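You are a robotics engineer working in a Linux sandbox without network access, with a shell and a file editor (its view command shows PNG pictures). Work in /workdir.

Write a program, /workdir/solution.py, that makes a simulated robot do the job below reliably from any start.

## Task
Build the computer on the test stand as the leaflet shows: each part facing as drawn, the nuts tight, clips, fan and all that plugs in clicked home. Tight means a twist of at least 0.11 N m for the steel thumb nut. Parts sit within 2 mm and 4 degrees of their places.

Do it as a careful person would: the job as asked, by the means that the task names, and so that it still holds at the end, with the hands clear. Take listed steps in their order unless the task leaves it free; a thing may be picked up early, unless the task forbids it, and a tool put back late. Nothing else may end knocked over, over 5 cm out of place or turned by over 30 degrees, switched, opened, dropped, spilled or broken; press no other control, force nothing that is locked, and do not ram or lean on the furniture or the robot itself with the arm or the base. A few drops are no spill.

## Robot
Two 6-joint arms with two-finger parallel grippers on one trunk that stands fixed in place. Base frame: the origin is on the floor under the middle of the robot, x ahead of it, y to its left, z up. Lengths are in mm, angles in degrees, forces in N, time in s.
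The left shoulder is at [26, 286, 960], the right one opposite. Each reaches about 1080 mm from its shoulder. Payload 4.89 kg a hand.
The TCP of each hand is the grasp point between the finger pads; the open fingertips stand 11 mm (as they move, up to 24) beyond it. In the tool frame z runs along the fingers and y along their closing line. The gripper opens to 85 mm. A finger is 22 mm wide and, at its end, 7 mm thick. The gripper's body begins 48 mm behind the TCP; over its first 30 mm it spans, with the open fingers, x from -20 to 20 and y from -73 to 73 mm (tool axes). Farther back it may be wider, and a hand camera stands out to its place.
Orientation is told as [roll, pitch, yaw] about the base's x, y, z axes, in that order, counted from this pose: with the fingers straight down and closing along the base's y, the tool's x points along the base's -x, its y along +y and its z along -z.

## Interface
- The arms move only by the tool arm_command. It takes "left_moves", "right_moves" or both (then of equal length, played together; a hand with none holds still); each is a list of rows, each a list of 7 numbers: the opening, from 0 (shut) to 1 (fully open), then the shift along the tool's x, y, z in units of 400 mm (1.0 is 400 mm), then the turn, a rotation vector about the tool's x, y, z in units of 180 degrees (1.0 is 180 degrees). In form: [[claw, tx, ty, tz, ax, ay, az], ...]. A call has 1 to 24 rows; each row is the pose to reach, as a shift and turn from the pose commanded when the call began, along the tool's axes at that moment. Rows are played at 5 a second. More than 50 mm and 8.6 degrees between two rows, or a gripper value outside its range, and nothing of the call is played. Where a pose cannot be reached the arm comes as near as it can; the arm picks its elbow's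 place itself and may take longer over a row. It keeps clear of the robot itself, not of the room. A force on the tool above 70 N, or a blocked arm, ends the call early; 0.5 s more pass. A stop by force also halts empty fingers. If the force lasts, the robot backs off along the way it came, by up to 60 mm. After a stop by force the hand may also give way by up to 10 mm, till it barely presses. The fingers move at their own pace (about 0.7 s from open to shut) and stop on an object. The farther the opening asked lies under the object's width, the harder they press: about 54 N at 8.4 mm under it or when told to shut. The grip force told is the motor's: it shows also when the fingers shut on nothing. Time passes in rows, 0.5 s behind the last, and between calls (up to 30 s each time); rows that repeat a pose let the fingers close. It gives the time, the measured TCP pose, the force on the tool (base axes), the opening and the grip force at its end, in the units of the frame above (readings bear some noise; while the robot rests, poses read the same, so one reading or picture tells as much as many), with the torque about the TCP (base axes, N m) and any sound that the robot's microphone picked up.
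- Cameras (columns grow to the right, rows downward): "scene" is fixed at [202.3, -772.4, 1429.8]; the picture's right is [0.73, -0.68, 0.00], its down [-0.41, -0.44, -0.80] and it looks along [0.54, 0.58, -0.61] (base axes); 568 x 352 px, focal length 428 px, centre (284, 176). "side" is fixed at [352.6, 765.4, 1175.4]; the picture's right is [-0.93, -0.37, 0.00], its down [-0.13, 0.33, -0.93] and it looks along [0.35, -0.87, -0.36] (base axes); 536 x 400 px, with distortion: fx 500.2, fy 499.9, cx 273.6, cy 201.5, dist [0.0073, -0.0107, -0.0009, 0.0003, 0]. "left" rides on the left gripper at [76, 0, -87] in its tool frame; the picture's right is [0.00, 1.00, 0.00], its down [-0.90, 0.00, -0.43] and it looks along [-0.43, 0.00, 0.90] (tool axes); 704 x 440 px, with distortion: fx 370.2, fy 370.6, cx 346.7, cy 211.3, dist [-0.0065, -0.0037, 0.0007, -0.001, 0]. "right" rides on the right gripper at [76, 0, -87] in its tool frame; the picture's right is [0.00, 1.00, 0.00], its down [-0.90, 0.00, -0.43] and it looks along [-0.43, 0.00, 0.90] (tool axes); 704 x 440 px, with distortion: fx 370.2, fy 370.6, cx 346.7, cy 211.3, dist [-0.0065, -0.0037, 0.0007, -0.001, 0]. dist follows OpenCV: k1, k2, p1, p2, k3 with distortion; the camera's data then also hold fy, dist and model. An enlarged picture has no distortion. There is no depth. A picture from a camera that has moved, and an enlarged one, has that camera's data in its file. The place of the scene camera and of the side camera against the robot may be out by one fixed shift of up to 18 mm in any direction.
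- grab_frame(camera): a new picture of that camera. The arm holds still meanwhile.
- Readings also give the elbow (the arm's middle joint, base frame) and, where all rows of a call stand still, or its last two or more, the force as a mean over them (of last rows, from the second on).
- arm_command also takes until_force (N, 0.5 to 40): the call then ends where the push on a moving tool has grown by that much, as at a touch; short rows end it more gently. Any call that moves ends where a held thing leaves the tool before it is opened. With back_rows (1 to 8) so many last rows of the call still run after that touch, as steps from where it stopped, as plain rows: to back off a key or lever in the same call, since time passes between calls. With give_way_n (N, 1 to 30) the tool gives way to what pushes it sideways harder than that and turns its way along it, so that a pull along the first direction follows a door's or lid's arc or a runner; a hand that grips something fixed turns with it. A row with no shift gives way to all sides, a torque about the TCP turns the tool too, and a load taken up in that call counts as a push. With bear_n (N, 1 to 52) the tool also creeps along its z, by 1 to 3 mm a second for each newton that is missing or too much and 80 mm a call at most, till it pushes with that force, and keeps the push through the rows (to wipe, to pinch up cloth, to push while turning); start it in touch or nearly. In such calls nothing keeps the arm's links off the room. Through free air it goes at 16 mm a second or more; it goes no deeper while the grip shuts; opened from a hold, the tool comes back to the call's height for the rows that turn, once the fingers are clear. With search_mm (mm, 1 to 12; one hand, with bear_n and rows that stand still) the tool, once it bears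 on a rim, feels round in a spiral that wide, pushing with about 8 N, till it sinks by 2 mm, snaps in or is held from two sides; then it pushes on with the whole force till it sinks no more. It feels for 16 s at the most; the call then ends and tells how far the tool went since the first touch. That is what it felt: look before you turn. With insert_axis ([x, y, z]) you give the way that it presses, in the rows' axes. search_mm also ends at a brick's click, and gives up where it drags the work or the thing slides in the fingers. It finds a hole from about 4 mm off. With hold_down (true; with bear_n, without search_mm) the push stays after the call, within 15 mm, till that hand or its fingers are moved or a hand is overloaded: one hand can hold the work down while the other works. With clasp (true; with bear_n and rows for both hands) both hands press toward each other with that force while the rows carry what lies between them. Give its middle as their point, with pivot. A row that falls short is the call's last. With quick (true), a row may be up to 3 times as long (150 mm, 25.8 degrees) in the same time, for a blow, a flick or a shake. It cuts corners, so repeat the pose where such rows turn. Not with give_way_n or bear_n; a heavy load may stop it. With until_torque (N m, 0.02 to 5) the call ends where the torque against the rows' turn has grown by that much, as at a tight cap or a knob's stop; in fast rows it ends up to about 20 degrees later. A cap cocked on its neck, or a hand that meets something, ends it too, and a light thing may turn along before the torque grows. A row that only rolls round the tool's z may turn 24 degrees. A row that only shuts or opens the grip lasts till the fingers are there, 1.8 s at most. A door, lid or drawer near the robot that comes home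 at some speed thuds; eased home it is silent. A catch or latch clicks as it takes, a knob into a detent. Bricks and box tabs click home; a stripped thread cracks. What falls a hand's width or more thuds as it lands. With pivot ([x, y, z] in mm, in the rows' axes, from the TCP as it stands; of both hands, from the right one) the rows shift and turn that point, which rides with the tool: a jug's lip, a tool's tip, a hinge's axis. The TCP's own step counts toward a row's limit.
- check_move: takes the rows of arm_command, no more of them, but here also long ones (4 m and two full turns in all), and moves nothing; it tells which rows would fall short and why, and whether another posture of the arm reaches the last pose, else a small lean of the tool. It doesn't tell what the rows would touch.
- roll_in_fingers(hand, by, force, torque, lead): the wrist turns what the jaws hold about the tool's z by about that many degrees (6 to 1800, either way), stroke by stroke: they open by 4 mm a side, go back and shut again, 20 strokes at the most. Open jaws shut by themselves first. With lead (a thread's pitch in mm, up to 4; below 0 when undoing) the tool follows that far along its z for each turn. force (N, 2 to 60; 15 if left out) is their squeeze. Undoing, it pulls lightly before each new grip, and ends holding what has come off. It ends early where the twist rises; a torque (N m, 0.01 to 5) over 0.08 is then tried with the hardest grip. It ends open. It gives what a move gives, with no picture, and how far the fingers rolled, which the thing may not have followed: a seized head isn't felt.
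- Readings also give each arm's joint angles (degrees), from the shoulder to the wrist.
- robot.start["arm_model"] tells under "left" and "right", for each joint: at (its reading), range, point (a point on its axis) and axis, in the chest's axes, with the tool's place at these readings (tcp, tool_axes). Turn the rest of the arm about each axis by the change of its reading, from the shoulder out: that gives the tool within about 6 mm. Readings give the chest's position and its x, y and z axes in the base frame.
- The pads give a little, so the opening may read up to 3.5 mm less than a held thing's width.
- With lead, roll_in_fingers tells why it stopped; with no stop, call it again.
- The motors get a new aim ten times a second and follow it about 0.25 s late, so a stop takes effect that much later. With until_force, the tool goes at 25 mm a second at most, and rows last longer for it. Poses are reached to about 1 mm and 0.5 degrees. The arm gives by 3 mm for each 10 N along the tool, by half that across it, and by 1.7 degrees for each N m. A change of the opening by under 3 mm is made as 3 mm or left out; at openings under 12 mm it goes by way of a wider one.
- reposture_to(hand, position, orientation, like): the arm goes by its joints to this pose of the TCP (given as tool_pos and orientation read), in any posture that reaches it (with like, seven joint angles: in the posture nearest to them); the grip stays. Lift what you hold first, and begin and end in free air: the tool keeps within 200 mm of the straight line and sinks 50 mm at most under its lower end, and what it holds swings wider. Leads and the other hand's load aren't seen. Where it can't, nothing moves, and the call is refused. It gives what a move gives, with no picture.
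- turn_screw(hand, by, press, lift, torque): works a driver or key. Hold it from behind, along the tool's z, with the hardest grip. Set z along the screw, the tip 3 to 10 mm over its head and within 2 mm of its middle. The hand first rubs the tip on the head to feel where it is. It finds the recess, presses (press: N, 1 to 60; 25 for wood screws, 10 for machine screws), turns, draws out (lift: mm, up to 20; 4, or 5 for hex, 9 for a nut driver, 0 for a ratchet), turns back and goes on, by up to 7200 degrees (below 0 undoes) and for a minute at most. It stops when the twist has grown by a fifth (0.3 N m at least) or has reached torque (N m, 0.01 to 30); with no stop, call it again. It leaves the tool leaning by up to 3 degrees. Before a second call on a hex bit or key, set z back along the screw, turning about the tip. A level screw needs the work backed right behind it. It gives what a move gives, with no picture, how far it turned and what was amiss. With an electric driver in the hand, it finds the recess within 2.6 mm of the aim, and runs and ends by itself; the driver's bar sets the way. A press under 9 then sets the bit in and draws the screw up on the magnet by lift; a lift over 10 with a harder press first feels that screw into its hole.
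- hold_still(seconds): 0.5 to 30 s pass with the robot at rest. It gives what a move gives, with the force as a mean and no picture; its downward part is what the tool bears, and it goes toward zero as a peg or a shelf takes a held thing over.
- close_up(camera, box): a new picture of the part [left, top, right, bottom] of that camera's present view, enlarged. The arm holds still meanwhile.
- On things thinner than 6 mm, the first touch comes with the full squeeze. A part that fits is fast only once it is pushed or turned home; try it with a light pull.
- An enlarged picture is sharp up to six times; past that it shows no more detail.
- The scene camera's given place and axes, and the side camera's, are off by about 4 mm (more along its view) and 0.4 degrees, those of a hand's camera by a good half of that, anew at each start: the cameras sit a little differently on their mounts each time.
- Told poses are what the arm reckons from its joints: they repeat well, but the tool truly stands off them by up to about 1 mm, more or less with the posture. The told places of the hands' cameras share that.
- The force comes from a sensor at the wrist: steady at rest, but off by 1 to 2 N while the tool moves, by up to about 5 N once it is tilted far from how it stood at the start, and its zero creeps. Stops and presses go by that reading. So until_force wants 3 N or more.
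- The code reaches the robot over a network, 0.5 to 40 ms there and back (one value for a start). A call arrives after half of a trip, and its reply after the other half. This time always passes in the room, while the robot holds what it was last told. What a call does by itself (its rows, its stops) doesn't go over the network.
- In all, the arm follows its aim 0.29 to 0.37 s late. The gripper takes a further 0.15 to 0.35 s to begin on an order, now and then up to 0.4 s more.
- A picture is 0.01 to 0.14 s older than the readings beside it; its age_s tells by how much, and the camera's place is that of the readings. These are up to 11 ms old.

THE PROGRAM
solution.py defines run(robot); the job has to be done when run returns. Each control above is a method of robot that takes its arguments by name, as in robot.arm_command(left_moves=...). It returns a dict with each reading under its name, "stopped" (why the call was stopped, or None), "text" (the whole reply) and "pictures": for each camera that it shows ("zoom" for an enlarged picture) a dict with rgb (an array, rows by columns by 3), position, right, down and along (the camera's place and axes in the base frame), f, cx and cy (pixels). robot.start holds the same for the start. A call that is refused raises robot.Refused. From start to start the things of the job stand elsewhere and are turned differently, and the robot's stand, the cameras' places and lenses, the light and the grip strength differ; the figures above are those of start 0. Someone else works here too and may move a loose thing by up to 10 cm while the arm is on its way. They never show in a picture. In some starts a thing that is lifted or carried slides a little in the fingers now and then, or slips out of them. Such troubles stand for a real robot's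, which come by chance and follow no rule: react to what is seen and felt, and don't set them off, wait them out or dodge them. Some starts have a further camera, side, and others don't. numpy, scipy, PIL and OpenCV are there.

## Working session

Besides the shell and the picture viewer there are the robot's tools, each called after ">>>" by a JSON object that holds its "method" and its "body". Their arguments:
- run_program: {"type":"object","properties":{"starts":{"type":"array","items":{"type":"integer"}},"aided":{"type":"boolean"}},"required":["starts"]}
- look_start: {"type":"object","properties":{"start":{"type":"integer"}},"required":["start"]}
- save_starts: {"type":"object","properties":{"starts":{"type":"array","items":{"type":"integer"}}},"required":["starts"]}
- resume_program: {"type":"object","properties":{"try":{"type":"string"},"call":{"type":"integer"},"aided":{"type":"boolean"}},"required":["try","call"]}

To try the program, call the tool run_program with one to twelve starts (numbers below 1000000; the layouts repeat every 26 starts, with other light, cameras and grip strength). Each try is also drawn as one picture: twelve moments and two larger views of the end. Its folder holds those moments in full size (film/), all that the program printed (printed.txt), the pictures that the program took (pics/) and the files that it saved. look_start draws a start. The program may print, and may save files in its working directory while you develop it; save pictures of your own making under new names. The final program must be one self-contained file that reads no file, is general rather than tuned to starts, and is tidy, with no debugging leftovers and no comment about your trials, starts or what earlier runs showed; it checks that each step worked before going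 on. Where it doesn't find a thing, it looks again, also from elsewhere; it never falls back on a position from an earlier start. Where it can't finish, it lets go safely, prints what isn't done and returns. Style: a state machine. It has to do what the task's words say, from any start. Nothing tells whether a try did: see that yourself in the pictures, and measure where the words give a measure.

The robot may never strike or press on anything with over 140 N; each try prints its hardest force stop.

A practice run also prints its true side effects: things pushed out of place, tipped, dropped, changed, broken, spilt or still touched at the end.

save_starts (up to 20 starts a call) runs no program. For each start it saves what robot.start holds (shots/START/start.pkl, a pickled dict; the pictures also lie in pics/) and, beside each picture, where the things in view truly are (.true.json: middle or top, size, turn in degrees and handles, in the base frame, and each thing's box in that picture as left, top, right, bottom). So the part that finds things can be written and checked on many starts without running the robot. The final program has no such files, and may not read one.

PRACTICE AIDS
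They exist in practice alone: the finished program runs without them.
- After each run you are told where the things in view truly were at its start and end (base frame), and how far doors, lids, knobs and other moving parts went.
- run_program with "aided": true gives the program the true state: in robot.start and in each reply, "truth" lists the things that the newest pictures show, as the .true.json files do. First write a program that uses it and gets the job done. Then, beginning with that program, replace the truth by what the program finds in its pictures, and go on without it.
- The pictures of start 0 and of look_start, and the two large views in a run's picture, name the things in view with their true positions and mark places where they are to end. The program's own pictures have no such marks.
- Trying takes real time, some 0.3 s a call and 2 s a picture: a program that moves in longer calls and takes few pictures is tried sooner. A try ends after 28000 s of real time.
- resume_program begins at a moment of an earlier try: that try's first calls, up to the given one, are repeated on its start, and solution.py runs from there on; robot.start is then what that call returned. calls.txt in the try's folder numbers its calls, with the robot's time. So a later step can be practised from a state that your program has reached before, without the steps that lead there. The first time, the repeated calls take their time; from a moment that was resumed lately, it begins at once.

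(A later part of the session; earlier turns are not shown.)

```bash
cd /workdir; cat src/m_plan.py; cat tools/build.py; cat tools/t_plan.py; cat exp/dev.py
```

```text
# ----------------------------------------------------------------------------
# Planning: which hand takes a part, how, and by what way it comes to its seat.
# ----------------------------------------------------------------------------

MOST_TILT = 66.0
FINGER_GAP, BODY_GAP = 0.8, 4.0
APPROACH = 40.0
HOVER = 5.0
NUT_WIDTH = 16.0
TURNS = Rotation.random(900, random_state=1).as_matrix()


class Site:
    """Poses at which one hand may take a part or let it go, with what each grasp costs at each of them.

    Reach is worked out for all grasps at once, room only for those that come into question.
    """

    def __init__(self, arm, grasps, poses, obstacles, floor, lift):
        self.arm, self.grasps, self.obstacles = arm, grasps, obstacles
        self.tools = poses @ grasps.tools[:, None]
        x, y, z, height = np.moveaxis(self.tools[..., 2, :], -1, 0)
        widths = grasps.widths[:, None]
        lowest = height + z * fingertip_reach(widths) - 11 * np.abs(x) - (widths / 2 + 9) * np.abs(y)
        tilts = np.degrees(np.arccos(np.clip(-z, -1, 1)))
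        usable = (tilts < MOST_TILT) & (lowest > floor + FINGER_GAP)
        tools = self.tools[usable]
        ease = np.min([arm.kinematics.ease(t) for t in (tools, shifted(tools, EZ * lift), backed(tools, min(lift, APPROACH)))], 0)
        self.costs = np.full(tilts.shape, np.inf)
        self.costs[usable] = np.where(ease > JOINT_MARGIN, (tilts[usable] / 25) ** 2 + 12 / np.maximum(ease, 1), np.inf)
        self.checked = np.zeros(len(tilts), bool)

    def check(self, rows):
        """Add what lack of room costs these grasps."""
        rows = rows[~self.checked[rows]]
        self.checked[rows] = True
        for width in np.unique(self.grasps.widths[rows]):
            alike = rows[self.grasps.widths[rows] == width]
            row, column = np.nonzero(np.isfinite(self.costs[alike]))
            if len(row):
                self.costs[alike[row], column] += self._room_costs(self.tools[alike[row], column], width)

    def _room_costs(self, tools, width):
        costs = np.full(len(tools), np.inf)
        narrow = Boxes.at(finger_spans(width + 4, width), tools).gaps(self.obstacles, 3)
        fits = narrow > FINGER_GAP
        if fits.any():
            tools, roomy = tools[fits], min(width + 13, FULL_OPENING)
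            wide = Boxes.at(finger_spans(roomy), tools).gaps(self.obstacles, 1)
            body = Boxes.joined([Boxes.at(body_spans(roomy), tools), link_boxes(self.arm.kinematics, self.arm.kinematics.solve(tools))])
            body = body.gaps(self.obstacles, 12)
            costs[fits] = np.where(body > BODY_GAP, 4 / narrow[fits] + 1.5 * (wide < 0.5) + 12 / np.maximum(body, 1), np.inf)
        return costs

    def tool(self, row):
        return self.tools[row, self.costs[row].argmin()]


def cheapest_grasps(sites, count=1, limit=np.inf):
    """The cheapest grasps that fit at all the sites, one of each group, as (cost, row)."""
    grasps, checked = sites[0].grasps, np.zeros(len(sites[0].checked), bool)
    chunk = max(24, 240 // max(site.costs.shape[1] for site in sites))
    while True:
        totals = grasps.costs + sum(site.costs.min(1) for site in sites)
        order = np.argsort(totals)[:np.sum(totals < limit)]
        sure = order[checked[order]]
        leaders = sure[np.sort(np.unique(grasps.groups[sure], return_index=True)[1])][:count]
        bound = totals[leaders[-1]] if len(leaders) == count else limit
        rows = order[~checked[order] & (totals[order] + 2.3 * len(sites) < bound)][:chunk]
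        if not len(rows):
            return [(totals[row], row) for row in leaders]
        checked[rows] = True
        for site in sites:
            site.check(rows)
            rows = rows[np.isfinite(site.costs[rows].min(1))]


class Way:
    """A hand's way to a part: the tool's pose there, the grasp it gets, and what all that follows costs."""

    def __init__(self, cost, arm, tool, grasp):
        self.cost, self.arm, self.tool, self.grasp = cost, arm, tool, grasp


def cheapest(ways):
    return min((way for way in ways if way), key=lambda way: way.cost, default=None)


class Planner:
    """Finds ways in a scene."""

    def __init__(self, scene, arms):
        self.scene, self.arms = scene, arms

    def other(self, arm):
        return self.arms[arm is self.arms[0]]

    def pick_site(self, arm, thing):
        """Each grasp's cost at a lying thing; what failed on it before costs more."""
        site = Site(arm, thing.kind.grasps, thing.kind.equals(thing.pose), self.scene.obstacles([thing]), self.scene.level, 35)
        for tool in thing.failed_grasps:
            shift, turn = distance(site.tools, tool)
            site.costs += 4 * np.exp(-(shift / 8) ** 2 - (turn / 25) ** 2)
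        return site

    def seat_site(self, arm, thing, seat, grasps):
        return Site(arm, grasps, seat @ thing.kind.symmetries, self.scene.obstacles([thing]), seat[2, 3] - 45, thing.kind.entry + HOVER + 8)

    @staticmethod
    def _way(cost, site, row, thing):
        return Way(cost, site.arm, site.tool(row), Grasp(thing, inverse(site.grasps.tools[row]), site.grasps.widths[row]))

    def _direct(self, picks, target_site, thing):
        best = None
        for pick in sorted(picks, key=lambda site: site.costs.min()):
            for cost, row in cheapest_grasps([pick, target_site(pick.arm)], limit=best.cost if best else np.inf):
                best = self._way(cost, pick, row, thing)
        return best

    def way_aside(self, thing, users):
        """The best way to take a thing up in order to lay it on a free spot."""
        picks = [self.pick_site(arm, thing) for arm in self.arms]
        ways = [self._way(cost, site, row, thing) for site in picks for cost, row in cheapest_grasps([site], 10)]
        return next((way for way in sorted(ways, key=lambda way: way.cost) if self.way_down(way.arm, way.grasp, users or [way.arm])), None)

    def way_to_seat(self, thing, seat):
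        """The best way to take a thing up so that it reaches its seat, directly or by way of the other hand."""
        picks = [self.pick_site(arm, thing) for arm in self.arms]
        seats = {arm: self.seat_site(arm, thing, seat, thing.kind.grasps) for arm in self.arms}
        best = self._direct(picks, seats.get, thing)
        if thing.kind is BOARD or (best and best.cost < 26):
            return best
        for pick in picks:
            givers = cheapest_grasps([pick], 40)
            takers = self._takers(seats[self.other(pick.arm)], thing) if givers else []
            for cost, row in givers:
                if not takers or (best and cost + takers[0][0] + 4 > best.cost):
                    break
                way = self._way(cost, pick, row, thing)
                meeting = self._handover(pick.arm, way.grasp, takers, best.cost - cost if best else np.inf)
                if meeting:
                    way.cost += meeting.cost
                    best = cheapest([best, way])
        return best

    def way_in(self, arm, grasp, seat):
        """The tool's pose at the seat for a grasp that is had already."""
        site = self.seat_site(arm, grasp.thing, seat, Grasps.single(inverse(grasp.hold), grasp.width))
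        return cheapest(Way(cost, arm, site.tool(0), grasp) for cost, _ in cheapest_grasps([site]))

    def way_down(self, arm, grasp, users):
        """The tool's pose at a free spot, in the users' reach, where a held thing will lie on the side it lay on."""
        thing = grasp.thing
        spots, costs = self.scene.free_spots(thing, thing.kind.side_up(thing.pose), [user.kinematics.base for user in users])
        if not len(spots):
            return None
        site = Site(arm, Grasps.single(inverse(grasp.hold), grasp.width), spots, self.scene.obstacles([thing]), self.scene.level - 2, 35)
        site.costs += costs
        site.costs[site.costs > np.sort(site.costs[0])[:150][-1]] = np.inf
        return cheapest(Way(cost, arm, site.tool(0), grasp) for cost, _ in cheapest_grasps([site]))

    def way_over(self, giver, seat):
        """The other hand's way to take over what the giver holds; its tool pose fixes where the two meet."""
        thing = giver.grasp.thing
        return self._handover(giver, giver.grasp, self._takers(self.seat_site(self.other(giver), thing, seat, thing.kind.grasps), thing))

    @staticmethod
    def _takers(site, thing):
        """Grasps that fit at a seat, as (cost, tool in the thing's frame, width), the cheapest first."""
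        return [(cost, like @ site.grasps.tools[row], site.grasps.widths[row])
                for cost, row in cheapest_grasps([site], 240 // len(thing.kind.symmetries)) for like in thing.kind.symmetries]

    def _handover(self, giver, grasp, takers, limit=np.inf):
        if not takers:
            return None
        costs, tools, widths = map(np.array, zip(*takers))
        opened = min(grasp.width + 14, FULL_OPENING)
        giving = Boxes.at(finger_spans(opened, grasp.width) + body_spans(opened), inverse(grasp.hold))
        for width in np.unique(widths):
            alike = widths == width
            gaps = Boxes.at(finger_spans(width + 14, width) + body_spans(width + 14), tools[alike]).gaps(giving, 12)
            costs[alike] += np.where(gaps > 3, 16 / np.maximum(gaps, 1), np.inf)
        for k in np.argsort(costs)[:4]:
            if costs[k] + 3 < limit:
                taking = Grasp(grasp.thing, inverse(tools[k]), widths[k])
                for cost, meeting in self._meeting(giver, grasp, taking):
                    return Way(costs[k] + cost, self.other(giver), meeting @ tools[k], taking)
        return None

    def _meeting(self, giver, giving, taking):
        """Yields (cost, pose of the thing) for places over the bench at which both hands can hold it."""
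        taker, shape = self.other(giver), giving.thing.kind.shape
        hands = ((giver, inverse(giving.hold)), (taker, inverse(taking.hold)))
        tilts = np.array([angle_between(TURNS @ tool[:3, 2], -EZ) for _, tool in hands])
        turns = np.argsort(tilts.max(0))[:160]
        places, place_costs = self.scene.meeting_places()
        poses = pose(places[:, None] - TURNS[turns] @ shape.centre, TURNS[turns]).reshape(-1, 4, 4)
        ease = np.min([arm.kinematics.ease(backed(poses @ tool, way)) for arm, tool in hands for way in (0, APPROACH + 10)], 0)
        costs = (place_costs[:, None] + (tilts.max(0)[turns] / 50) ** 2).ravel() + 25 / np.maximum(ease, 1)
        usable = np.flatnonzero(ease > 8)
        usable = usable[np.argsort(costs[usable])][:60]
        if not len(usable):
            return
        obstacles = self.scene.obstacles([giving.thing])
        postures = [arm.kinematics.solve(poses[usable] @ tool) for arm, tool in hands]
        gaps = np.minimum(giver.boxes(postures[0], giving.width + 14, giving).gaps(obstacles, 25),
                          taker.boxes(postures[1], taking.width + 14).gaps(obstacles, 25))
        for k in np.flatnonzero(gaps > 20):
            links = [link_boxes(arm.kinematics, q[k:k + 1]) for (arm, _), q in zip(hands, postures)]
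            if min(links[0].gaps(taker.boxes(postures[1][k], 40), 25)[0], links[1].gaps(giver.boxes(postures[0][k], 40), 25)[0]) > 20:
                yield costs[usable[k]], poses[usable[k]]

    def strokes(self, arm, nut):
        """The best arc over which a hand can turn a nut on its stud: (cost, tool at the arc's start, degrees)."""
        centre, obstacles = nut.pose[:3, 3], self.scene.obstacles([nut])
        arcs = []
        for leans, sides, heights in (([0], [0], [2]), (range(-30, 31, 5), (-6, -3, 0, 3, 6), (2, 4.5))):
            tools, costs = [], []
            for lean, side, height in itertools.product(leans, sides, heights):
                turn = rot(EY, lean) @ FINGERS_DOWN
                tips = vec(side + 5 * turn[0, 2], 0, height + 11 * abs(turn[2, 0]))
                tools.append(pose(tips - turn[:, 2] * fingertip_reach(NUT_WIDTH), turn))
                costs.append((side / 4) ** 2 + height / 2 + (lean / 20) ** 2)
            rows = np.arange(len(tools))
            site = Site(arm, Grasps(np.array(tools), np.full(len(rows), NUT_WIDTH), np.array(costs), rows), pose(centre, yaws(72)), obstacles, centre[2], 14)
            for chunk in np.array_split(rows, math.ceil(len(rows) / 5)):
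                site.check(chunk)
            for stroke in (30, 45, 90, 135, 180, 270):
                worst = np.max([np.roll(site.costs, k, 1) for k in range(stroke // 5 + 1)], 0) + site.grasps.costs[:, None]
                arcs.append((worst.min() + 300 / stroke, site.tools.reshape(-1, 4, 4)[worst.argmin()], stroke))
            if min(arc[0] for arc in arcs) < 12:
                break
        return min(arcs, key=lambda arc: arc[0])
"""build.py [extra files...]: concatenates src/*.py (+ extras) into solution.py"""
import sys,glob,re
s=''.join(open(f).read() for f in sorted(glob.glob('/workdir/src/*.py')))
s=re.sub(r'\bP\((-?[\d.]+)\)',r'\1',s)
for f in sys.argv[1:]: s+='\n\n'+open(f).read()
compile(s,'solution.py','exec'); open('/workdir/solution.py','w').write(s); print(s.count('\n'),'lines')
from lib import *
import os
class R: pass
K={k.name:k for k in PARTS+FIXTURES}
def arms_of(s):
    r=R(); r.start=pickle.load(open(f'/workdir/shots/{s}/start.pkl','rb')); return [Arm(r,n) for n in('left','right')]
def txt(w): return 'NONE' if w is None else f"{w.arm.name[0]}{w.cost:.0f}/t{angle_between(w.tool[:3,2],-EZ):.0f}/w{w.grasp.width:.0f}"
if __name__=='__main__':
  for s in map(int,sys.argv[1:]):
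    B,T=pickle.load(open(f'/workdir/v/scene{s}.pkl','rb')); sc=Scene(B); sc.things+=[Thing(K[n],p,q) for n,p,q in T if n in K]
    for t in sc.things:
        if t.loose and t.kind is not BOARD:
            up=t.kind.side_up(t.pose); R_=rot_between(t.pose[:3,:3]@up,EZ); c=t.centre
            if angle_between(t.pose[:3,:3]@up,EZ)<(28 if t.kind in(STICK,NUT,COOLER) else 8) and (up[2]<.9 or t.kind not in(MEMORY,CELL,GRAPHICS,NETWORK,DIAGNOSTIC,PROCESSOR)):
                p=pose(c-R_@t.pose[:3,:3]@t.kind.shape.centre,R_@t.pose[:3,:3]); low=apply(p,t.kind.shape.vertices)[:,2].min()-sc.level
                g=min((0,6,12,13.5),key=lambda g:abs(g-low)); t.pose=shifted(p,EZ*(g-low))
    arms=arms_of(s); pl=Planner(sc,arms); out=[]; t0=time.process_time()
    def aside(t,users=()):
        w=pl.way_aside(t,users); out.append(f'[aside {t.kind.name[:4]} {txt(w)}'+('' if w else f' {np.round(sc.local(t.centre))}')+']')
        if w: t.pose=pl.way_down(w.arm,w.grasp,users or [w.arm]).tool@w.grasp.hold
        return w
    for t in sc.loose_in(Boxes.at([((-128,128),(-108,108),(0,100))],B),sc.of_kind(BOARD)[0]): aside(t)
    board=B@BOARD_ON_STAND
    for kind,seat in [(BOARD,np.eye(4))]+STEPS:
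        C=[t for t in sc.of_kind(kind) if t.loose]
        if not C: out.append(kind.name+' missing'); continue
        t=C[0]; o=sc.lying_on(t)
        if o: aside(o)
        t1=time.process_time(); w=pl.way_to_seat(t,board@seat); x=kind.name[:4]+':'+txt(w)
        if w:
            d=pl.way_in(w.arm,w.grasp,board@seat)
            if d is None or d.cost>26:
                w.arm.grasp=w.grasp; h=pl.way_over(w.arm,board@seat); w.arm.grasp=None; x+='>'+txt(h)
                d=h and pl.way_in(h.arm,h.grasp,board@seat)
            x+='>t%.0f'%angle_between(d.tool[:3,2],-EZ) if d else '>NONE'
        else:
            for a in arms:
                r=[]
                for site in (pl.pick_site(a,t),pl.seat_site(a,t,board@seat,kind.grasps)):
                    n=np.isfinite(site.costs.min(1)).sum()
                    for c in np.array_split(np.arange(len(site.checked)),200): site.check(c)
                    r.append(f'{n}>{np.isfinite(site.costs.min(1)).sum()}')
                x+=f' {a.name[0]}'+','.join(r)
            x+=f' at{np.round(sc.local(t.centre))}up{np.round(t.pose[2,:3],1)}'
        t.pose=board@seat; t.seat=seat
        if kind is NUT: x+=' s'+str(min(((round(c),a.name[0],st,round(float(angle_between(T[:3,2],-EZ)))) for a in arms for c,T,st in [pl.strokes(a,t)] if c<999),default=None))
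        dt=time.process_time()-t1; out.append(x+(f' ({dt:.0f}s)' if dt>2 else ''))
    print(s,f'{time.process_time()-t0:.0f}s',' | '.join(o for o in out if 'NONE' in o or 'None' in o or 'miss' in o or 's)' in o or re.search('t6[3-9]',o)),flush=True)
import pickle,time,zlib,re,sys,traceback
import warnings; warnings.simplefilter('ignore')
np.set_printoptions(suppress=True,linewidth=200,precision=2)
class Rec:
    """records replies; pictures as png"""
    def __init__(s,robot): s.r=robot; s.start=robot.start; s.Refused=robot.Refused; s.n=0; s.log=[]; s.last=None
    def __getattr__(s,name):
        f=getattr(s.r,name)
        def call(**k):
            s.n+=1; rep=f(**k); s.last=rep; return rep
        return call
def eul(T): return np.round(Rotation.from_matrix(T[:3,:3]).as_euler('xyz',degrees=True),2)
def show(T): return f'{np.round(T[:3,3],2)} {eul(T)}'
def overlay(view,bodies,gamma=0.75):
    im=(255*np.clip((view.rgb*view.gain)[:,:,::-1]/255.,0,1)**gamma).astype(np.uint8)
    for k,(sh,T) in enumerate(bodies):
        s=EdgeSamples(sh,T,view,0.3,[b for j,b in enumerate(bodies) if j!=k],budget=4000)
        if not s.count: continue
        for p,g in zip(s.pixels,s.agreement(1.5)):
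            x,y=int(round(p[0])),int(round(p[1]))
            if 0<=y<im.shape[0] and 0<=x<im.shape[1]: im[y,x]=(0,255,0) if g>0.25 else (0,0,255)
    return im
_shots=[0]
def shot(tag,view,bodies=()):
    _shots[0]+=1; cv2.imwrite(f'o{_shots[0]:03d}_{tag}.jpg',overlay(view,list(bodies)),[1,92])
```

```bash
cd /workdir; ls exp tools runs | head -120; cat exp/survey.py; cat exp/base.py
```

```text
exp:
base.py
dev.py
e1.py
e2.py
e3.py
e4.py
e5.py
e6.py
e7.py
e8.py
survey.py

runs:
003_start0
004_start0
005_start0
006_start0
006_start3
007_start0
007_start1
007_start2
007_start3
008_start1
009_start21
010_start0
010_start2
011_start0
011_start2
011_start8
012_start0
012_start9
013_start1
013_start10
013_start11
013_start12
013_start13
013_start2
013_start3
013_start4
013_start5
013_start6
013_start7
013_start8
014_start14
014_start15
014_start16
014_start17
014_start18
014_start19
014_start20
014_start21
014_start22
014_start23
014_start24
014_start25
015_start0
016_start0
017_start0
018_start0
019_start0
020_start0
021_start0
022_start0
023_start0
024_start0
025_start0
026_start0

tools:
base0.py
build.py
ed.py
gather.py
groups.py
lib.py
mont.py
ortho.py
pfit.py
pfit_cache.pkl
show.py
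sv.py
t_cal.py
t_cal2.py
t_dbg.py
t_det.py
t_g.py
t_kin.py
t_leaf.py
t_leaf2.py
t_nut.py
t_nut2.py
t_ortho.py
t_pad.py
t_plan.py
t_stand.py
import pickle,time
def run(robot):
    t0=time.time()
    arms={n:Arm(robot,n) for n in('left','right')}; log=[]
    def rec(a,tag,*k):
        v=a.look(*k); log.append(dict(tag=tag,hand=a.name,jpg=cv2.imencode('.png',v.rgb)[1],f=v.focal,c=v.centre,tool=v.tool,mount=a.told_mount,opening=a.opening))
    d=[t['centre'] for t in robot.start['truth'] if 'memory' in t['name']][0]
    B=pose([661,505,740],rot(EZ,-41)) if d[1]>0 else pose([925,-170,740],rot(EZ,-90)) if d[0]>930 else pose([865,-120,740],rot(EZ,-90))
    Wd=B@inverse(pose([865,-120,740],rot(EZ,-90)))
    fixed=[Boxes.at([((600,1300),(-1500,1500),(0,830)),((1190,1400),(-1500,1500),(0,2000)),((985,1200),(-310,90),(740,840)),((1020,1200),(-310,90),(740,1010)),((690,1200),(580,1100),(740,1150))],Wd,0)]
    def go(a,T,op=None):
        o=arms['left' if a.name=='right' else 'right']
        obs=Boxes.joined(fixed+[o.boxes([o.kinematics.solve(o.aim)])])
        p=find_route(a,a.aim,T,obs,85,None)
        if p is None: return False
        s=a.play([a.kinematics.forward(q) for q in p[1:]]+[T]*3,op)
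        if s: print('STOP',s)
        return True
    def home(a,az): return a.kinematics.forward(vec(az,-20,100,88,90,0))
    for a in arms.values():
        print(a.name,np.round(home(a,0)[:3,3]),go(a,home(a,0)))
    for a in arms.values():
        for az in (-40,-5,30):
            ok=go(a,home(a,az)) ; rec(a,f'high{az}')
            if not ok: print('fail',az)
        go(a,home(a,-10))
    for a in arms.values():
        for op in (85,40,15):
            a.rest(5,op); rec(a,f'pads{op}',apply(a.pose,[0,0,5]),max(22,op*0.42))
        a.rest(4,85)
    todo=[(x,y) for k,y in enumerate((330,180,30,-120,-270,-420,-570)) for x in (690,860,1030)[::1 if k%2 else -1] if not(x>1000 and -300<y<100)]
    for a in arms.values():
        for x,y in list(todo):
            P=apply(Wd,[x,y,740])
            if a.name=='left' and P[1]<-100: continue
            az=heading(a.kinematics.base-P); done=False
            for tilt in (0,15,30,42):
                for T in viewpoints(a,P,tilt,az,255)[:5]:
                    if go(a,T): rec(a,f's{x}_{y}_{tilt}'); done=True; break
                if done: todo.remove((x,y)); break
        P=B[:3,3]+EZ*10; az=heading(a.kinematics.base-P)
        for tilt,da in ((35,-70),(40,0),(35,70)):
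            for T in viewpoints(a,P,tilt,az+da,300)[:5]:
                if go(a,T): rec(a,f'cal{da}'); break
        go(a,home(a,-10))
    print('left over',todo,len(log),time.time()-t0,time.process_time())
    pickle.dump(dict(log=log,truth=robot.start['truth'],B=B),open('survey.pkl','wb'))
S={k:globals()[k+'_shape']() for k in 'board stand nut processor stick cooler clip fan memory power network graphics diagnostic cell beeper'.split()}
class X:
    """experiment helper"""
    def __init__(s,robot,state=None):
        if state is not None:
            robot.start=dict(state['start'],**{k:v for k,v in robot.start.items() if k not in('pictures','truth','arm_model')})
        s.r=Rec(robot); s.arms={n:Arm(s.r,n) for n in('left','right')}; s.L,s.R=s.arms['left'],s.arms['right']; s.d={}
        s.start={k:robot.start[k] for k in robot.start}; s.start['pictures']={h:dict(robot.start['pictures'][h],rgb=robot.start['pictures'][h]['rgb']) for h in('left','right')}
        s.fixed=[Boxes.at([((600,1300),(-1500,1500),(0,740)),((1190,1400),(-1500,1500),(0,2000)),((985,1200),(-310,90),(740,840)),((1020,1200),(-310,90),(740,1010)),((690,1200),(580,1100),(740,1150))],np.eye(4),0)]
        s.low=Boxes.at([((600,1300),(-1500,1500),(0,800))],np.eye(4),0)
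        if state is not None:
            s.d=state['d']; s.r.n=state['n']
            for n,a in s.arms.items(): a.__dict__.update(state[n]); a.aim=pose(a.aim[:3,3],rot_from_vector(rot_vector(a.aim)))
    def save(s,tag):
        st=dict(d=s.d,n=s.r.n,start=s.start)
        for n,a in s.arms.items(): st[n]={k:getattr(a,k) for k in('aim','asked','told_mount','mount','gain')}
        pickle.dump(st,open(f'state_{tag}.pkl','wb')); print('== saved',tag,'call',s.r.n)
    def other(s,a): return s.L if a is s.R else s.R
    def go(s,a,T,op=None,rest=3,must=True):
        if max(distance(a.aim,a.pose)[0]/1.5,distance(a.aim,a.pose)[1])>1: print('resync',distance(a.aim,a.pose)); a.rest(2); a.aim=a.pose
        o=s.other(a); obs=Boxes.joined(s.fixed+[s.low,o.boxes([o.kinematics.solve(o.aim)])])
        p=find_route(a,a.aim,T,obs,a.opening if op is None else max(op,a.opening),None)
        if p is None:
            if must: raise RuntimeError('no route '+show(T))
            return False
        st=a.play([a.kinematics.forward(q) for q in p[1:]]+[T]*rest,op)
        if st: print('STOP',st)
        return True
    def above(s,a,T,op=None,z=900):
        """to T by way of straight up and down"""
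        s.up(a,z)
        while a.posture(shifted(T,EZ*max(0,z-T[2,3]))) is None and z>T[2,3]: z-=10
        s.go(a,shifted(T,EZ*max(0,z-T[2,3])),op,0); return a.line(T,25,rest=3)
    def up(s,a,z):
        while z>a.aim[2,3] and a.posture(shifted(a.aim,EZ*(z-a.aim[2,3]))) is None: z-=10
        if a.aim[2,3]<z: a.line(shifted(a.aim,EZ*(z-a.aim[2,3])),30)
    def home(s,a,az=-10):
        s.up(a,900)
        s.go(a,a.kinematics.forward(vec(az,-20,100,88,90,0)),rest=0)
    def calib(s,B):
        for a in s.arms.values(): s.home(a)
        for a in s.arms.values():
            pads=[];cal=[]
            for op in(70,25):
                a.rest(5,op); pads.append(a.look(apply(a.pose,[0,0,5]),max(22,op*.42)))
            a.rest(3,85); P=B[:3,3]+EZ*10; az=heading(a.kinematics.base-P)
            for tilt,da in((30,-70),(25,0),(30,70)):
                for T in viewpoints(a,P,tilt,az+da,300)[:5]:
                    if s.go(a,T,must=False): cal.append(a.look()); break
            v=cal[1]; px=v.project(apply(B,[(x,y,6) for x in range(-80,81,10) for y in range(-60,61,10)]))[0].astype(int)
            a.gain[:]=np.array(PLATE)/np.median(v.rgb[px[:,1],px[:,0]],0)
            b=calibrate(a,pads,cal,fit_shape(S['stand'],B,cal,30,finest=4).pose,(8,5,3,2,1.2,.8))
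            s.d['B'+a.name]=b; print(a.name,'gain',a.gain,'mount',show(inverse(a.told_mount)@a.mount),'stand',show(b)); s.home(a)
    def truth(s,name,near=None):
        c=[t for t in s.start['truth'] if name in t['name']]
        return c[0] if near is None else min(c,key=lambda t:np.linalg.norm(np.array(t['centre'][:2])-near))
    def locate(s,a,kind,centre,Rs,rng=170,reach=5,views=((25,-50),(25,50)),name=None,yaw0=0):
        sh=S[kind]; centre=np.array(centre,float); V=[]; az=heading(a.kinematics.base-centre)
        s.up(a,880)
        for tilt,da in views:
            for T in viewpoints(a,centre,tilt,az+da,max(rng,260))[:8]:
                if s.go(a,T,85,must=False): V.append(a.look(centre,sh.radius+12)); break
        if name:
            c=[t for t in s.r.last.get('truth',[]) if name in t['name']]
            if c:
                t=min(c,key=lambda t:np.linalg.norm(t['centre']-centre))
                if np.linalg.norm(t['centre']-centre)>6 and np.linalg.norm(t['centre']-centre)<110:
                    print('MOVED',t); return s.locate(a,kind,t['centre'],[rot(EZ,t['yaw']-yaw0)@R for R in Rs],rng,reach,views)
        F=sorted((fit_shape(sh,pose(centre-R@sh.centre,R),V,reach,budget=250) for R in Rs),key=lambda f:-f.quality)
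        print(kind,'located',show(F[0].pose),[round(f.quality,2) for f in F[:4]]); shot(kind,V[0],[(sh,F[0].pose)]); return F[0].pose
    def best(s,a,Ts):
        c=[(abs(q[5])-2*min(a.kinematics.margin(q),15),k) for k,T in enumerate(Ts) if (q:=a.posture(T)) is not None]
        return Ts[min(c)[1]]
    def grasp_pose(s,tip,z,y,w): return pose(np.array(tip,float)-unit(z)*fingertip_reach(w),frame_zy(z,y))
    def pick(s,a,T,w,part,extra=10,grip=0):
        s.above(a,shifted(T,-T[:3,2]*25),min(85,w+extra)); st=a.line(T,8,rest=2,until_force=8)
        if st: print('pick stop',st,a.pose[:3,3]-T[:3,3])
        a.rest(4,grip); print('  grip',a.opening,a.grip_force,'F',a.force,'err',a.pose[:3,3]-T[:3,3])
        return inverse(a.pose)@part
    def snd(s,a):
        return ' | '.join(l for l in a.text.splitlines() if not re.match('t:|left_|right_|chest|left joints|right joints',l))
    def say(s,a,tag): print(f'  [{s.r.n}]',tag,'pos',a.pose[:3,3],'F',a.force,'T',a.torque,'op',a.opening,a.grip_force,s.snd(a))
def yaws(y,n,R=np.eye(3)): return [rot(EZ,y+360/n*k)@R for k in range(n)]
def state(run,tag): return pickle.load(open(f'/workdir/runs/{run}/state_{tag}.pkl','rb'))

def fit_pair(a,sh,hold,ref,refpose,views,point,radius=75,others=(),reach=2.5):
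    p=a.pose@hold
    for r in(reach,0.8):
        g=fit_shape(ref,refpose,views,r,(refpose,stiffness(1.5,0.4)),[(sh,p)]+list(others),(point,radius))
        f=fit_shape(sh,p,views,r,(a.pose@hold,stiffness((1.5,.4,1.5),(1,3,1),a.pose)),[(ref,g.pose)]+list(others)); p=f.pose; refpose=g.pose
    return f,g
def reach_exactly(a,T,way):
    for k in range(3):
        a.line(T,8,rest=3); e=a.pose[:3,3]-T[:3,3]; r=rot_vector(a.pose@inverse(T)); print('    exact',e,r)
        if np.linalg.norm(e-way*(e@way))<0.6 and np.linalg.norm(r)<0.45: break
        a.aim=blend(a.aim,a.pose,0.6)
def near_pick(x,a,kind,name,centre,Rs,grasps,w,extra=10,grip=0,lift=40):
    """grasps: list of tool poses in the part frame"""
    sh=S[kind]
    for k in range(3):
        p=x.locate(a,kind,centre,Rs) if k==0 else p
        C=[g for g in grasps(p) if a.posture(p@g) is not None]; T=x.best(a,[p@g for g in C])
        x.above(a,shifted(T,EZ*30),min(85,w+extra)); v=a.look(apply(p,sh.centre),sh.radius+12); f=fit_shape(sh,p,[v],2,(p,stiffness(1,1)))
        print('  near',np.round(f.quality,2),change_between(p,f.pose,apply(p,sh.centre)))
        if f.quality>0.3: break
        t=min([t for t in x.r.last['truth'] if name in t['name']] or [None],key=lambda t:t and np.linalg.norm(t['centre']-np.array(centre))); print('MOVED',t)
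        if t: centre=t['centre']; p=x.locate(a,kind,centre,[rot(EZ,t['yaw']+k*90) for k in range(4)])
    T=f.pose@inverse(p)@T; st=a.line(T,8,rest=2,until_force=8)
    if st: print('pick stop',st,a.pose[:3,3]-T[:3,3])
    a.rest(4,grip); hold=inverse(a.pose)@f.pose; x.say(a,'grip')
    st=a.line(shifted(T,EZ*8),2,until_force=25); x.say(a,'lifted'); a.line(shifted(T,EZ*lift),15)
    return hold
def hover(x,a,kind,hold,seat,h,others=(),sym=(0,),radius=75):
    sh=S[kind]; b=x.d['board']
    opts=[b@seat@pose(rotation=rot(EZ,y)) for y in sym]; T=x.best(a,[shifted(G,EZ*h)@inverse(hold) for G in opts]); rel=inverse(b)@shifted(T@hold,-EZ*h)
    x.above(a,T,z=T[2,3]+60); P=apply(b@rel,[0,0,h/2+4]); v=a.look(P,max(45,sh.radius*.8))
    f,g=fit_pair(a,sh,hold,S['board'],b,[v],P,radius,[(S[k],b@t) for k,t in x.d.get('in',[])]); shot(kind+'_hover',v,[(sh,f.pose),(S['board'],g.pose)])
    print('  part',np.round(f.quality,2),show(inverse(hold)@inverse(a.pose)@f.pose),f.spread,'\n  board',np.round(g.quality,2),change_between(b,g.pose,P),g.spread)
    hold=inverse(a.pose)@f.pose; G=g.pose@rel; reach_exactly(a,shifted(G,EZ*h)@inverse(hold),-EZ); return hold,G
def push(x,a,hold,G,forces=(4,10,15),depth=14):
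    for F in forces:
        p=apply(inverse(G),(a.pose@hold)[:3,3]); st=a.line(shifted(a.aim,-EZ*(p[2]+depth)),3,until_force=F)
        print(f'  [{x.r.n}] push',F,'at',apply(inverse(G),(a.pose@hold)[:3,3]),'F',a.force,'T',a.torque,x.snd(a)[:200].replace('the force on the tool changed by as much as was asked; the commanded pose now lies on the row\'s line, as far along as the tool got',''))
def check(x,a,kind,G,w):
    a.rest(3,min(85,w+8)); a.line(shifted(a.aim,EZ*25),12,rest=3); v=a.look(apply(G,S[kind].centre),max(45,S[kind].radius*.8)); b=x.d['board']
    f=fit_shape(S[kind],G,[v],3,(G,stiffness((.4,.4,3),(2,2,1))),[(S['board'],b)]); g=fit_shape(S['board'],b,[v],2,(b,stiffness(1.5,.4)),[(S[kind],f.pose)],(G[:3,3],75))
    print('  seated',kind,show(inverse(g.pose)@f.pose),np.round([f.quality,g.quality],2)); shot(kind+'_in',v,[(S[kind],f.pose),(S['board'],g.pose)]); x.d.setdefault('in',[]).append((kind,inverse(g.pose)@f.pose))
def bear(x,a,hold,G,forces,**k):
    for F in forces:
        t=x.r.last['t']; a.play([a.aim]*5,bear_n=F,**k); print(f'  [{x.r.n}] bear',F,'at',apply(inverse(G),(a.pose@hold)[:3,3]),'F',a.force,'T',a.torque,'dt',round(x.r.last['t']-t,1),x.snd(a)[:200]); a.aim=shifted(a.pose,a.pose[:3,2]*0.3*abs(a.force[2]))
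        if 'click' in a.text: break
def unload(a): 
    a.line(shifted(a.aim,EZ*0.3*a.force[2]),8,rest=2); print('   unloaded',a.force); a.aim=a.pose
```

View /workdir/start0/pics/000_scene.png

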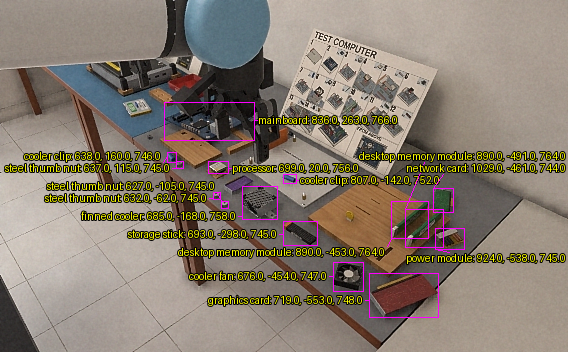

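```bash
cd /workdir; cat exp/e5.py exp/e6.py exp/e8.py | cut -c1-260; head -c 2500 runs/026_start0/printed.txt; head -20 runs/026_start0/calls.txt | cut -c1-300
```

```text
def run(robot):
    x=X(robot,state('022_start0','nut1')); a=x.R; x.d['in']=[('nut',pose([103,-83,0]))]
    def nutg(p): return [x.grasp_pose((0,0,1.5),-EZ,direction(y),16) for y in range(0,360,30)]
    hold=near_pick(x,a,'nut','nut',(632,-62,745),yaws(0,1),nutg,16)
    hold,G=hover(x,a,'nut',hold,pose([-103,-83,0]),12,sym=range(0,360,30))
    push(x,a,hold,G,(4,)); c=G[:3,3]
    def stroke(T,ang,step,grip,**k):
        P=[turned(T,EZ,-t,c) for t in np.linspace(0,ang,math.ceil(ang/step)+1)[1:]]
        a.play([T]*3,grip); t0=a.torque[2]; st=a.play(P+[P[-1]]*2,**k); return st,t0
    T=a.aim; st,_=stroke(T,90,20,None); x.say(a,'first'); a.rest(3,21)
    T=x.grasp_pose(c+EZ*2.0,-EZ,T[:3,1],16); T=turned(T,EZ,40,c); a.line(T,8,8)
    for k in range(26):
        st,t0=stroke(T,120,20,12.5,until_torque=0.1); print(k,'t',x.r.last['t'],'turn',round(wrap(heading(T[:3,1])-heading(a.pose[:3,1]))),t0,a.torque,a.force,a.opening,a.grip_force,x.snd(a)[:90])
        if st: break
        a.play([a.aim]*3+line_of_poses(a.aim,T,20,20)+[T],21)
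        if k%4==0:
            v=a.look(G[:3,3],25); f=fit_shape(S['nut'],G@pose([0,0,3]),[v],4,(G,stiffness((.3,.3,5),(2,2,1)))); print('  nut',apply(inverse(G),f.pose[:3,3]),f.quality)
    a.rest(3,21); a.line(T,8,8); a.rest(4,0); x.save('nut2snug')
    for k in range(1,16):
        ang=[0,2,4,6,9,12,16,20,25,30,40,50,70,90,120,150][k]; a.line(turned(T,EZ,-ang,c),8,5,rest=3); print(ang,round(wrap(heading(T[:3,1])-heading(a.pose[:3,1])),1),a.torque,a.force,x.snd(a))
    a.rest(3,30); x.up(a,850)
    def two(w,z,ax): return lambda p:[x.grasp_pose((0,0,z),-EZ,s*k,w) for s in(1,-1) for k in ax]
    hold=near_pick(x,a,'processor','processor',(699,20,755.5),yaws(1,4),two(37.5,0.8,(EX,EY)),37.5)
    hold,G=hover(x,a,'processor',hold,pose([*PROCESSOR_AT,3]),7); push(x,a,hold,G,(4,10)); check(x,a,'processor',G,37.5); x.save('cpu')
def run(robot):
    x=X(robot,state('023_start0','cpu')); a=x.R; c=apply(x.d['board'],[-103,-83,0]); c[:2]=781.6,-16.7
    T=x.grasp_pose(c+EZ*2.0,-EZ,direction(160),16); x.above(a,shifted(T,EZ*20),24); a.line(T,8,rest=2)
    def yaw():
        a.look(c,25); return [t['yaw'] for t in x.r.last['truth'] if 'nut' in t['name'] and np.linalg.norm(np.array(t['centre'][:2])-c[:2])<5]
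    def stroke(ang,step,grip,**k):
        T=a.aim; P=[turned(T,EZ,-t,c) for t in np.linspace(0,ang,math.ceil(abs(ang)/step)+1)[1:]]
        a.play([T]*3,grip); t0=a.torque[2]; st=a.play(P,**k); print(ang,k,'grip',a.opening,a.grip_force,'turn',round(wrap(heading(T[:3,1])-heading(a.pose[:3,1])),1),t0,a.torque[2],'stop' if st else '',x.snd(a)[60:],'nut yaw',yaw())
    print(yaw())
    for lim in(.3,.45,.6,.8): stroke(30,3,0,until_torque=lim)
    a.rest(3,22); print(yaw())
    for lim in(.08,.14,.2,.3,.45): stroke(-24,2,0,until_torque=lim)
    stroke(-40,4,0)
    for k in range(5): stroke(20,4,12.5)
    for k in range(3): stroke(12,3,9.5)
    for k in range(2): stroke(12,3,0)
    a.rest(3,30); x.up(a,850); x.save('nuttest')
def run(robot):
    x=X(robot,state('025_start0','cell')); a=x.R; a.rest(3,85); x.up(a,900); b=x.d['board']
    def see(P,tilt,az,half,r=200):
        for T in viewpoints(a,vec(*P),tilt,az,r)[:12]:
            if x.go(a,T,85,must=False): shot('see',a.look(vec(*P),half)); return
    c=apply(b,[28,-83,18]); see(c,55,170,20); x.up(a,900)
    see((699,-381,747),60,-68,18); see((699,-381,747),60,112,18,240); see((699,20,750),65,-170,30,260); see(apply(b,[-22,48,56]),15,-150,40)
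    see((1060,-230,850),60,170,60,260); see((1060,-130,850),60,170,60,260)
resync (11.62798348812039, 0.7071066932312425)
resync (2.0926687964406745, 0.0690131557925274)
resync (2.004168886137215, 0.15664619208582006)
1 2.5 s arm_command
2 3.9 s arm_command
3 6.1 s arm_command
4 6.1 s close_up
5 8.4 s arm_command
6 8.4 s close_up
7 10.2 s arm_command
8 15.5 s arm_command
9 15.5 s close_up
10 19.1 s arm_command
11 19.1 s close_up
12 23.6 s arm_command
13 23.6 s close_up
14 29.2 s arm_command
15 31.3 s arm_command
16 31.3 s close_up
17 33.5 s arm_command
18 33.6 s close_up
19 35.6 s arm_command
20 40.4 s arm_command
```

```bash
cd /workdir; cat tools/lib.py tools/sv.py tools/t_det.py tools/ed.py tools/mont.py; du -sh runs v shots; df -h /workdir | tail -1; free -g; nproc
```

```text
"""loads the sources with fit parameters P(..) live"""
import re,pickle,sys,time
W='/workdir/'
class PVs(list):
    used=set()
    def __getitem__(s,i): s.used.add(i); return list.__getitem__(s,i)
MSRC=open(W+'src/d_models.py').read()
_m=list(re.finditer(r'\bP\((-?[\d.]+)\)',MSRC))
PV=PVs(float(m.group(1)) for m in _m)
_c=iter(range(9999))
MCODE=compile(re.sub(r'\bP\((-?[\d.]+)\)',lambda m:f'PV[{next(_c)}]',MSRC),'models','exec')
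for f in('a_geom','b_kin','c_solid'): exec(compile(open(W+f'src/{f}.py').read(),f,'exec'))
exec(MCODE)
import glob
for f in sorted(glob.glob(W+'src/[e-z]_*.py')): exec(compile(open(f).read(),f,'exec'))
def remodel(): exec(MCODE,globals())
def write_params():
    it=iter(list(PV)); open(W+'src/d_models.py','w').write(re.sub(r'\bP\((-?[\d.]+)\)',lambda m:'P(%.1f)'%next(it),MSRC))
def pline(i): return MSRC.count('\n',0,_m[i].start())+1
_L={}
def load(run):
    if run not in _L: _L[run]=pickle.load(open(W+f'runs/{run}/log.pkl','rb'))
    return _L[run]
def campose(p): return pose(p['position'],Rotation.from_matrix(np.column_stack([p['right'],p['down'],p['along']])).as_matrix())
def mkview(l,gain=(1,1,1)):
    p=l['pic']; v=View(p['rgb'],p['f'],(p['cx'],p['cy']),campose(p),np.float32(gain)*np.ones(3,np.float32)); return v
def overlay(view,bodies,scale=1.0,gamma=0.75):
    im=(255*np.clip((view.rgb*view.gain)[:,:,::-1]/255.,0,1)**gamma).astype(np.uint8)
    im=cv2.resize(im,None,fx=scale,fy=scale,interpolation=cv2.INTER_AREA if scale<1 else cv2.INTER_CUBIC)
    for k,(sh,T) in enumerate(bodies):
        s=EdgeSamples(sh,T,view,0.3,[b for j,b in enumerate(bodies) if j!=k],budget=4000)
        if not s.count: continue
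        a=s.agreement(1.5)
        for p,g in zip((s.pixels+0.5)*scale-0.5,a):
            x,y=int(round(p[0])),int(round(p[1]))
            if 0<=y<im.shape[0] and 0<=x<im.shape[1]: im[y,x]=(0,255,0) if g>0.25 else (0,0,255)
    return im
sys.path.insert(0,W+'tools')
from mont import mont
from lib import *
import glob
def sload(s):
    f=sorted(glob.glob(W+f'runs/*_start{s}/survey.pkl'))[-1]; d=pickle.load(open(f,'rb'))
    for l in d['log']:
        v=View(cv2.imdecode(l['jpg'],1),l['f'],l['c'],l['tool']@l['mount'],np.ones(3,np.float32)); v.tool=l['tool']; v.tag=l['tag']; v.hand=l['hand']; v.opening=l['opening']; v.told=l['mount']
        v.blockers=[(pad_shape(l['opening']),l['tool']),(finger_shape(l['opening']),l['tool'])]; l['view']=v
    d['views']=[l['view'] for l in d['log']]
    return d
if __name__=='__main__':
    d=sload(int(sys.argv[1])); V=[v for v in d['views'] if re.search(sys.argv[2],v.tag)]
    mont([overlay(v,[],float(sys.argv[4])) for v in V],W+'v/a.png',int(sys.argv[3]),1,[v.hand[0]+' '+v.tag for v in V])
from sv import *
import os
class A: pass
NAMES={'mainboard':'mainboard','thumb nut':'nut','processor':'processor','storage stick':'stick','cooler':'finned','cooler clip':'clip','fan':'fan','memory module':'memory','power module':'power','network card':'network','graphics card':'graphics','diagnostic card':'diagnostic','beeper':'beeper','coin cell':'cell'}
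def prep(s):
    d=sload(s); f=f'/workdir/v/cal{s}.pkl'
    C=pickle.load(open(f,'rb')) if os.path.exists(f) else {}
    for h in('left','right'):
        V=[v for v in d['views'] if v.hand==h]
        if h not in C:
            a=A(); a.told_mount=a.mount=V[0].told
            pads=[v for v in V if v.tag.startswith('pads')]; cal=[v for v in V if v.tag.startswith('cal')]
            g=bench_gain(cal or [v for v in V if v.tag.startswith('s')],d['B']); B=d['B']
            for v in V: v.gain=g
            if cal: B=calibrate(a,pads,cal,fit_shape(STAND.shape,B,cal,30,finest=4).pose,(8,5,3,2,1.2,0.8))
            C[h]=(g,a.mount,B if cal else None)
        for v in V: v.gain=C[h][0]; v.camera=v.tool@C[h][1]
    pickle.dump(C,open(f,'wb'))
    d['stand']=C['right'][2] if s!=9 else C['left'][2]; d['C']=C
    Wd=d['B']@inverse(pose([865,-120,740],rot(EZ,-90)))
    d['sights']=[(v,apply(Wd,[*map(float,v.tag[1:].split('_')[:2]),746]),125) for v in d['views'] if v.tag.startswith('s')]
    return d
def draw(d,scene,res=1.0):
    S=d['stand']; xs=np.arange(-560,600,res); ys=np.arange(310,-280,-res)
    P=apply(S,np.stack([np.repeat(xs[None],len(ys),0),np.repeat(ys[:,None],len(xs),1),np.full((len(ys),len(xs)),8.)],-1))
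    out=np.zeros(P.shape,np.uint8); best=np.full(P.shape[:2],1e9)
    for v,m,_ in d['sights']:
        px,dep=v.project(P); sc=length(P-m); ok=v.holds(px,2)&~v.behind_fingers(px)&(dep>0)&(sc<best)
        im=cv2.remap(overlay(v,[t.body for t in scene.things if length(t.centre-m)<200+t.kind.shape.radius],1,1),px.astype(np.float32),None,cv2.INTER_LINEAR); out[ok]=im[ok]; best[ok]=sc[ok]
    for t in scene.things:
        x,y,z=scene.local(t.centre); cv2.putText(out,f'{t.kind.name[:4]}{t.score:.2f}',(int((x+560)/res),int((310-y)/res)-10),0,.4,(0,255,255))
    return out
if __name__=='__main__':
  ims=[]
  for s in map(int,sys.argv[2:]):
    d=prep(s); t=time.process_time(); sc=Scene(d['stand'])
    sc.discover(d['sights'],PARTS[:1]+FIXTURES+PARTS[1:]); t1=time.process_time()-t
    m1=[k.name for k in PARTS if sc.missing(k)]
    sc.discover(d['sights'],PARTS,True); t2=time.process_time()-t
    errs=[]
    for tr in d['truth']:
        ks=[k for k in PARTS if NAMES[k.name] in tr['name']]
        if not ks: continue
        e=min([length(t.centre-tr['centre']) for t in sc.of_kind(ks[0])] or [999])
        if e>3: errs.append((ks[0].name,round(float(e)),tr['centre']))
    print(s,f'{t1:.1f} {t2:.1f}','miss1',m1,'miss',[k.name for k in PARTS+FIXTURES if sc.missing(k)],'low',[(t.kind.name,round(t.score,2)) for t in sc.things if t.score<0.42],'err',errs,flush=True)
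    pickle.dump((d['stand'],[(t.kind.name,t.pose,t.score) for t in sc.things[1:]]),open(f'/workdir/v/scene{s}.pkl','wb'))
    if sys.argv[1]=='d': ims.append(draw(d,sc))
  if ims: mont(ims,W+'v/a.png',1,1,sys.argv[2:])
def sub(f,a,b,n=1):
    f='/workdir/src/'+f; s=open(f).read(); assert a in s,(f,a); assert n==0 or s.count(a)==n,(f,a,s.count(a)); open(f,'w').write(s.replace(a,b))
def between(f,a,b,new):
    f='/workdir/src/'+f; s=open(f).read(); i=s.index(a); j=len(s) if b is None else s.index(b,i+1); open(f,'w').write(s[:i]+new+s[j:])
import sys,cv2,numpy as np
def mont(files,out,cols=2,scale=1.0,labels=None):
    ims=[cv2.imread(f) if isinstance(f,str) else f for f in files]
    h=max(i.shape[0] for i in ims); w=max(i.shape[1] for i in ims)
    rows=(len(ims)+cols-1)//cols
    M=np.zeros((rows*h,cols*w,3),np.uint8)
    for k,i in enumerate(ims):
        i=i.copy()
        lab=labels[k] if labels else (files[k] if isinstance(files[k],str) else str(k))
        cv2.putText(i,lab[-40:],(3,14),0,0.5,(0,255,255),1)
        M[k//cols*h:k//cols*h+i.shape[0],k%cols*w:k%cols*w+i.shape[1]]=i
    if scale!=1: M=cv2.resize(M,None,fx=scale,fy=scale,interpolation=cv2.INTER_AREA if scale<1 else cv2.INTER_CUBIC)
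    cv2.imwrite(out,M)
if __name__=='__main__':
    mont(sys.argv[4:],sys.argv[1],int(sys.argv[2]),float(sys.argv[3]))
1.6G	runs
5.7M	v
128M	shots
/dev/vda        252G  3.1G   79G   4% /
               total        used        free      shared  buff/cache   available
Mem:               3           0           3           0           0           3
Swap:              0           0           0
2
```

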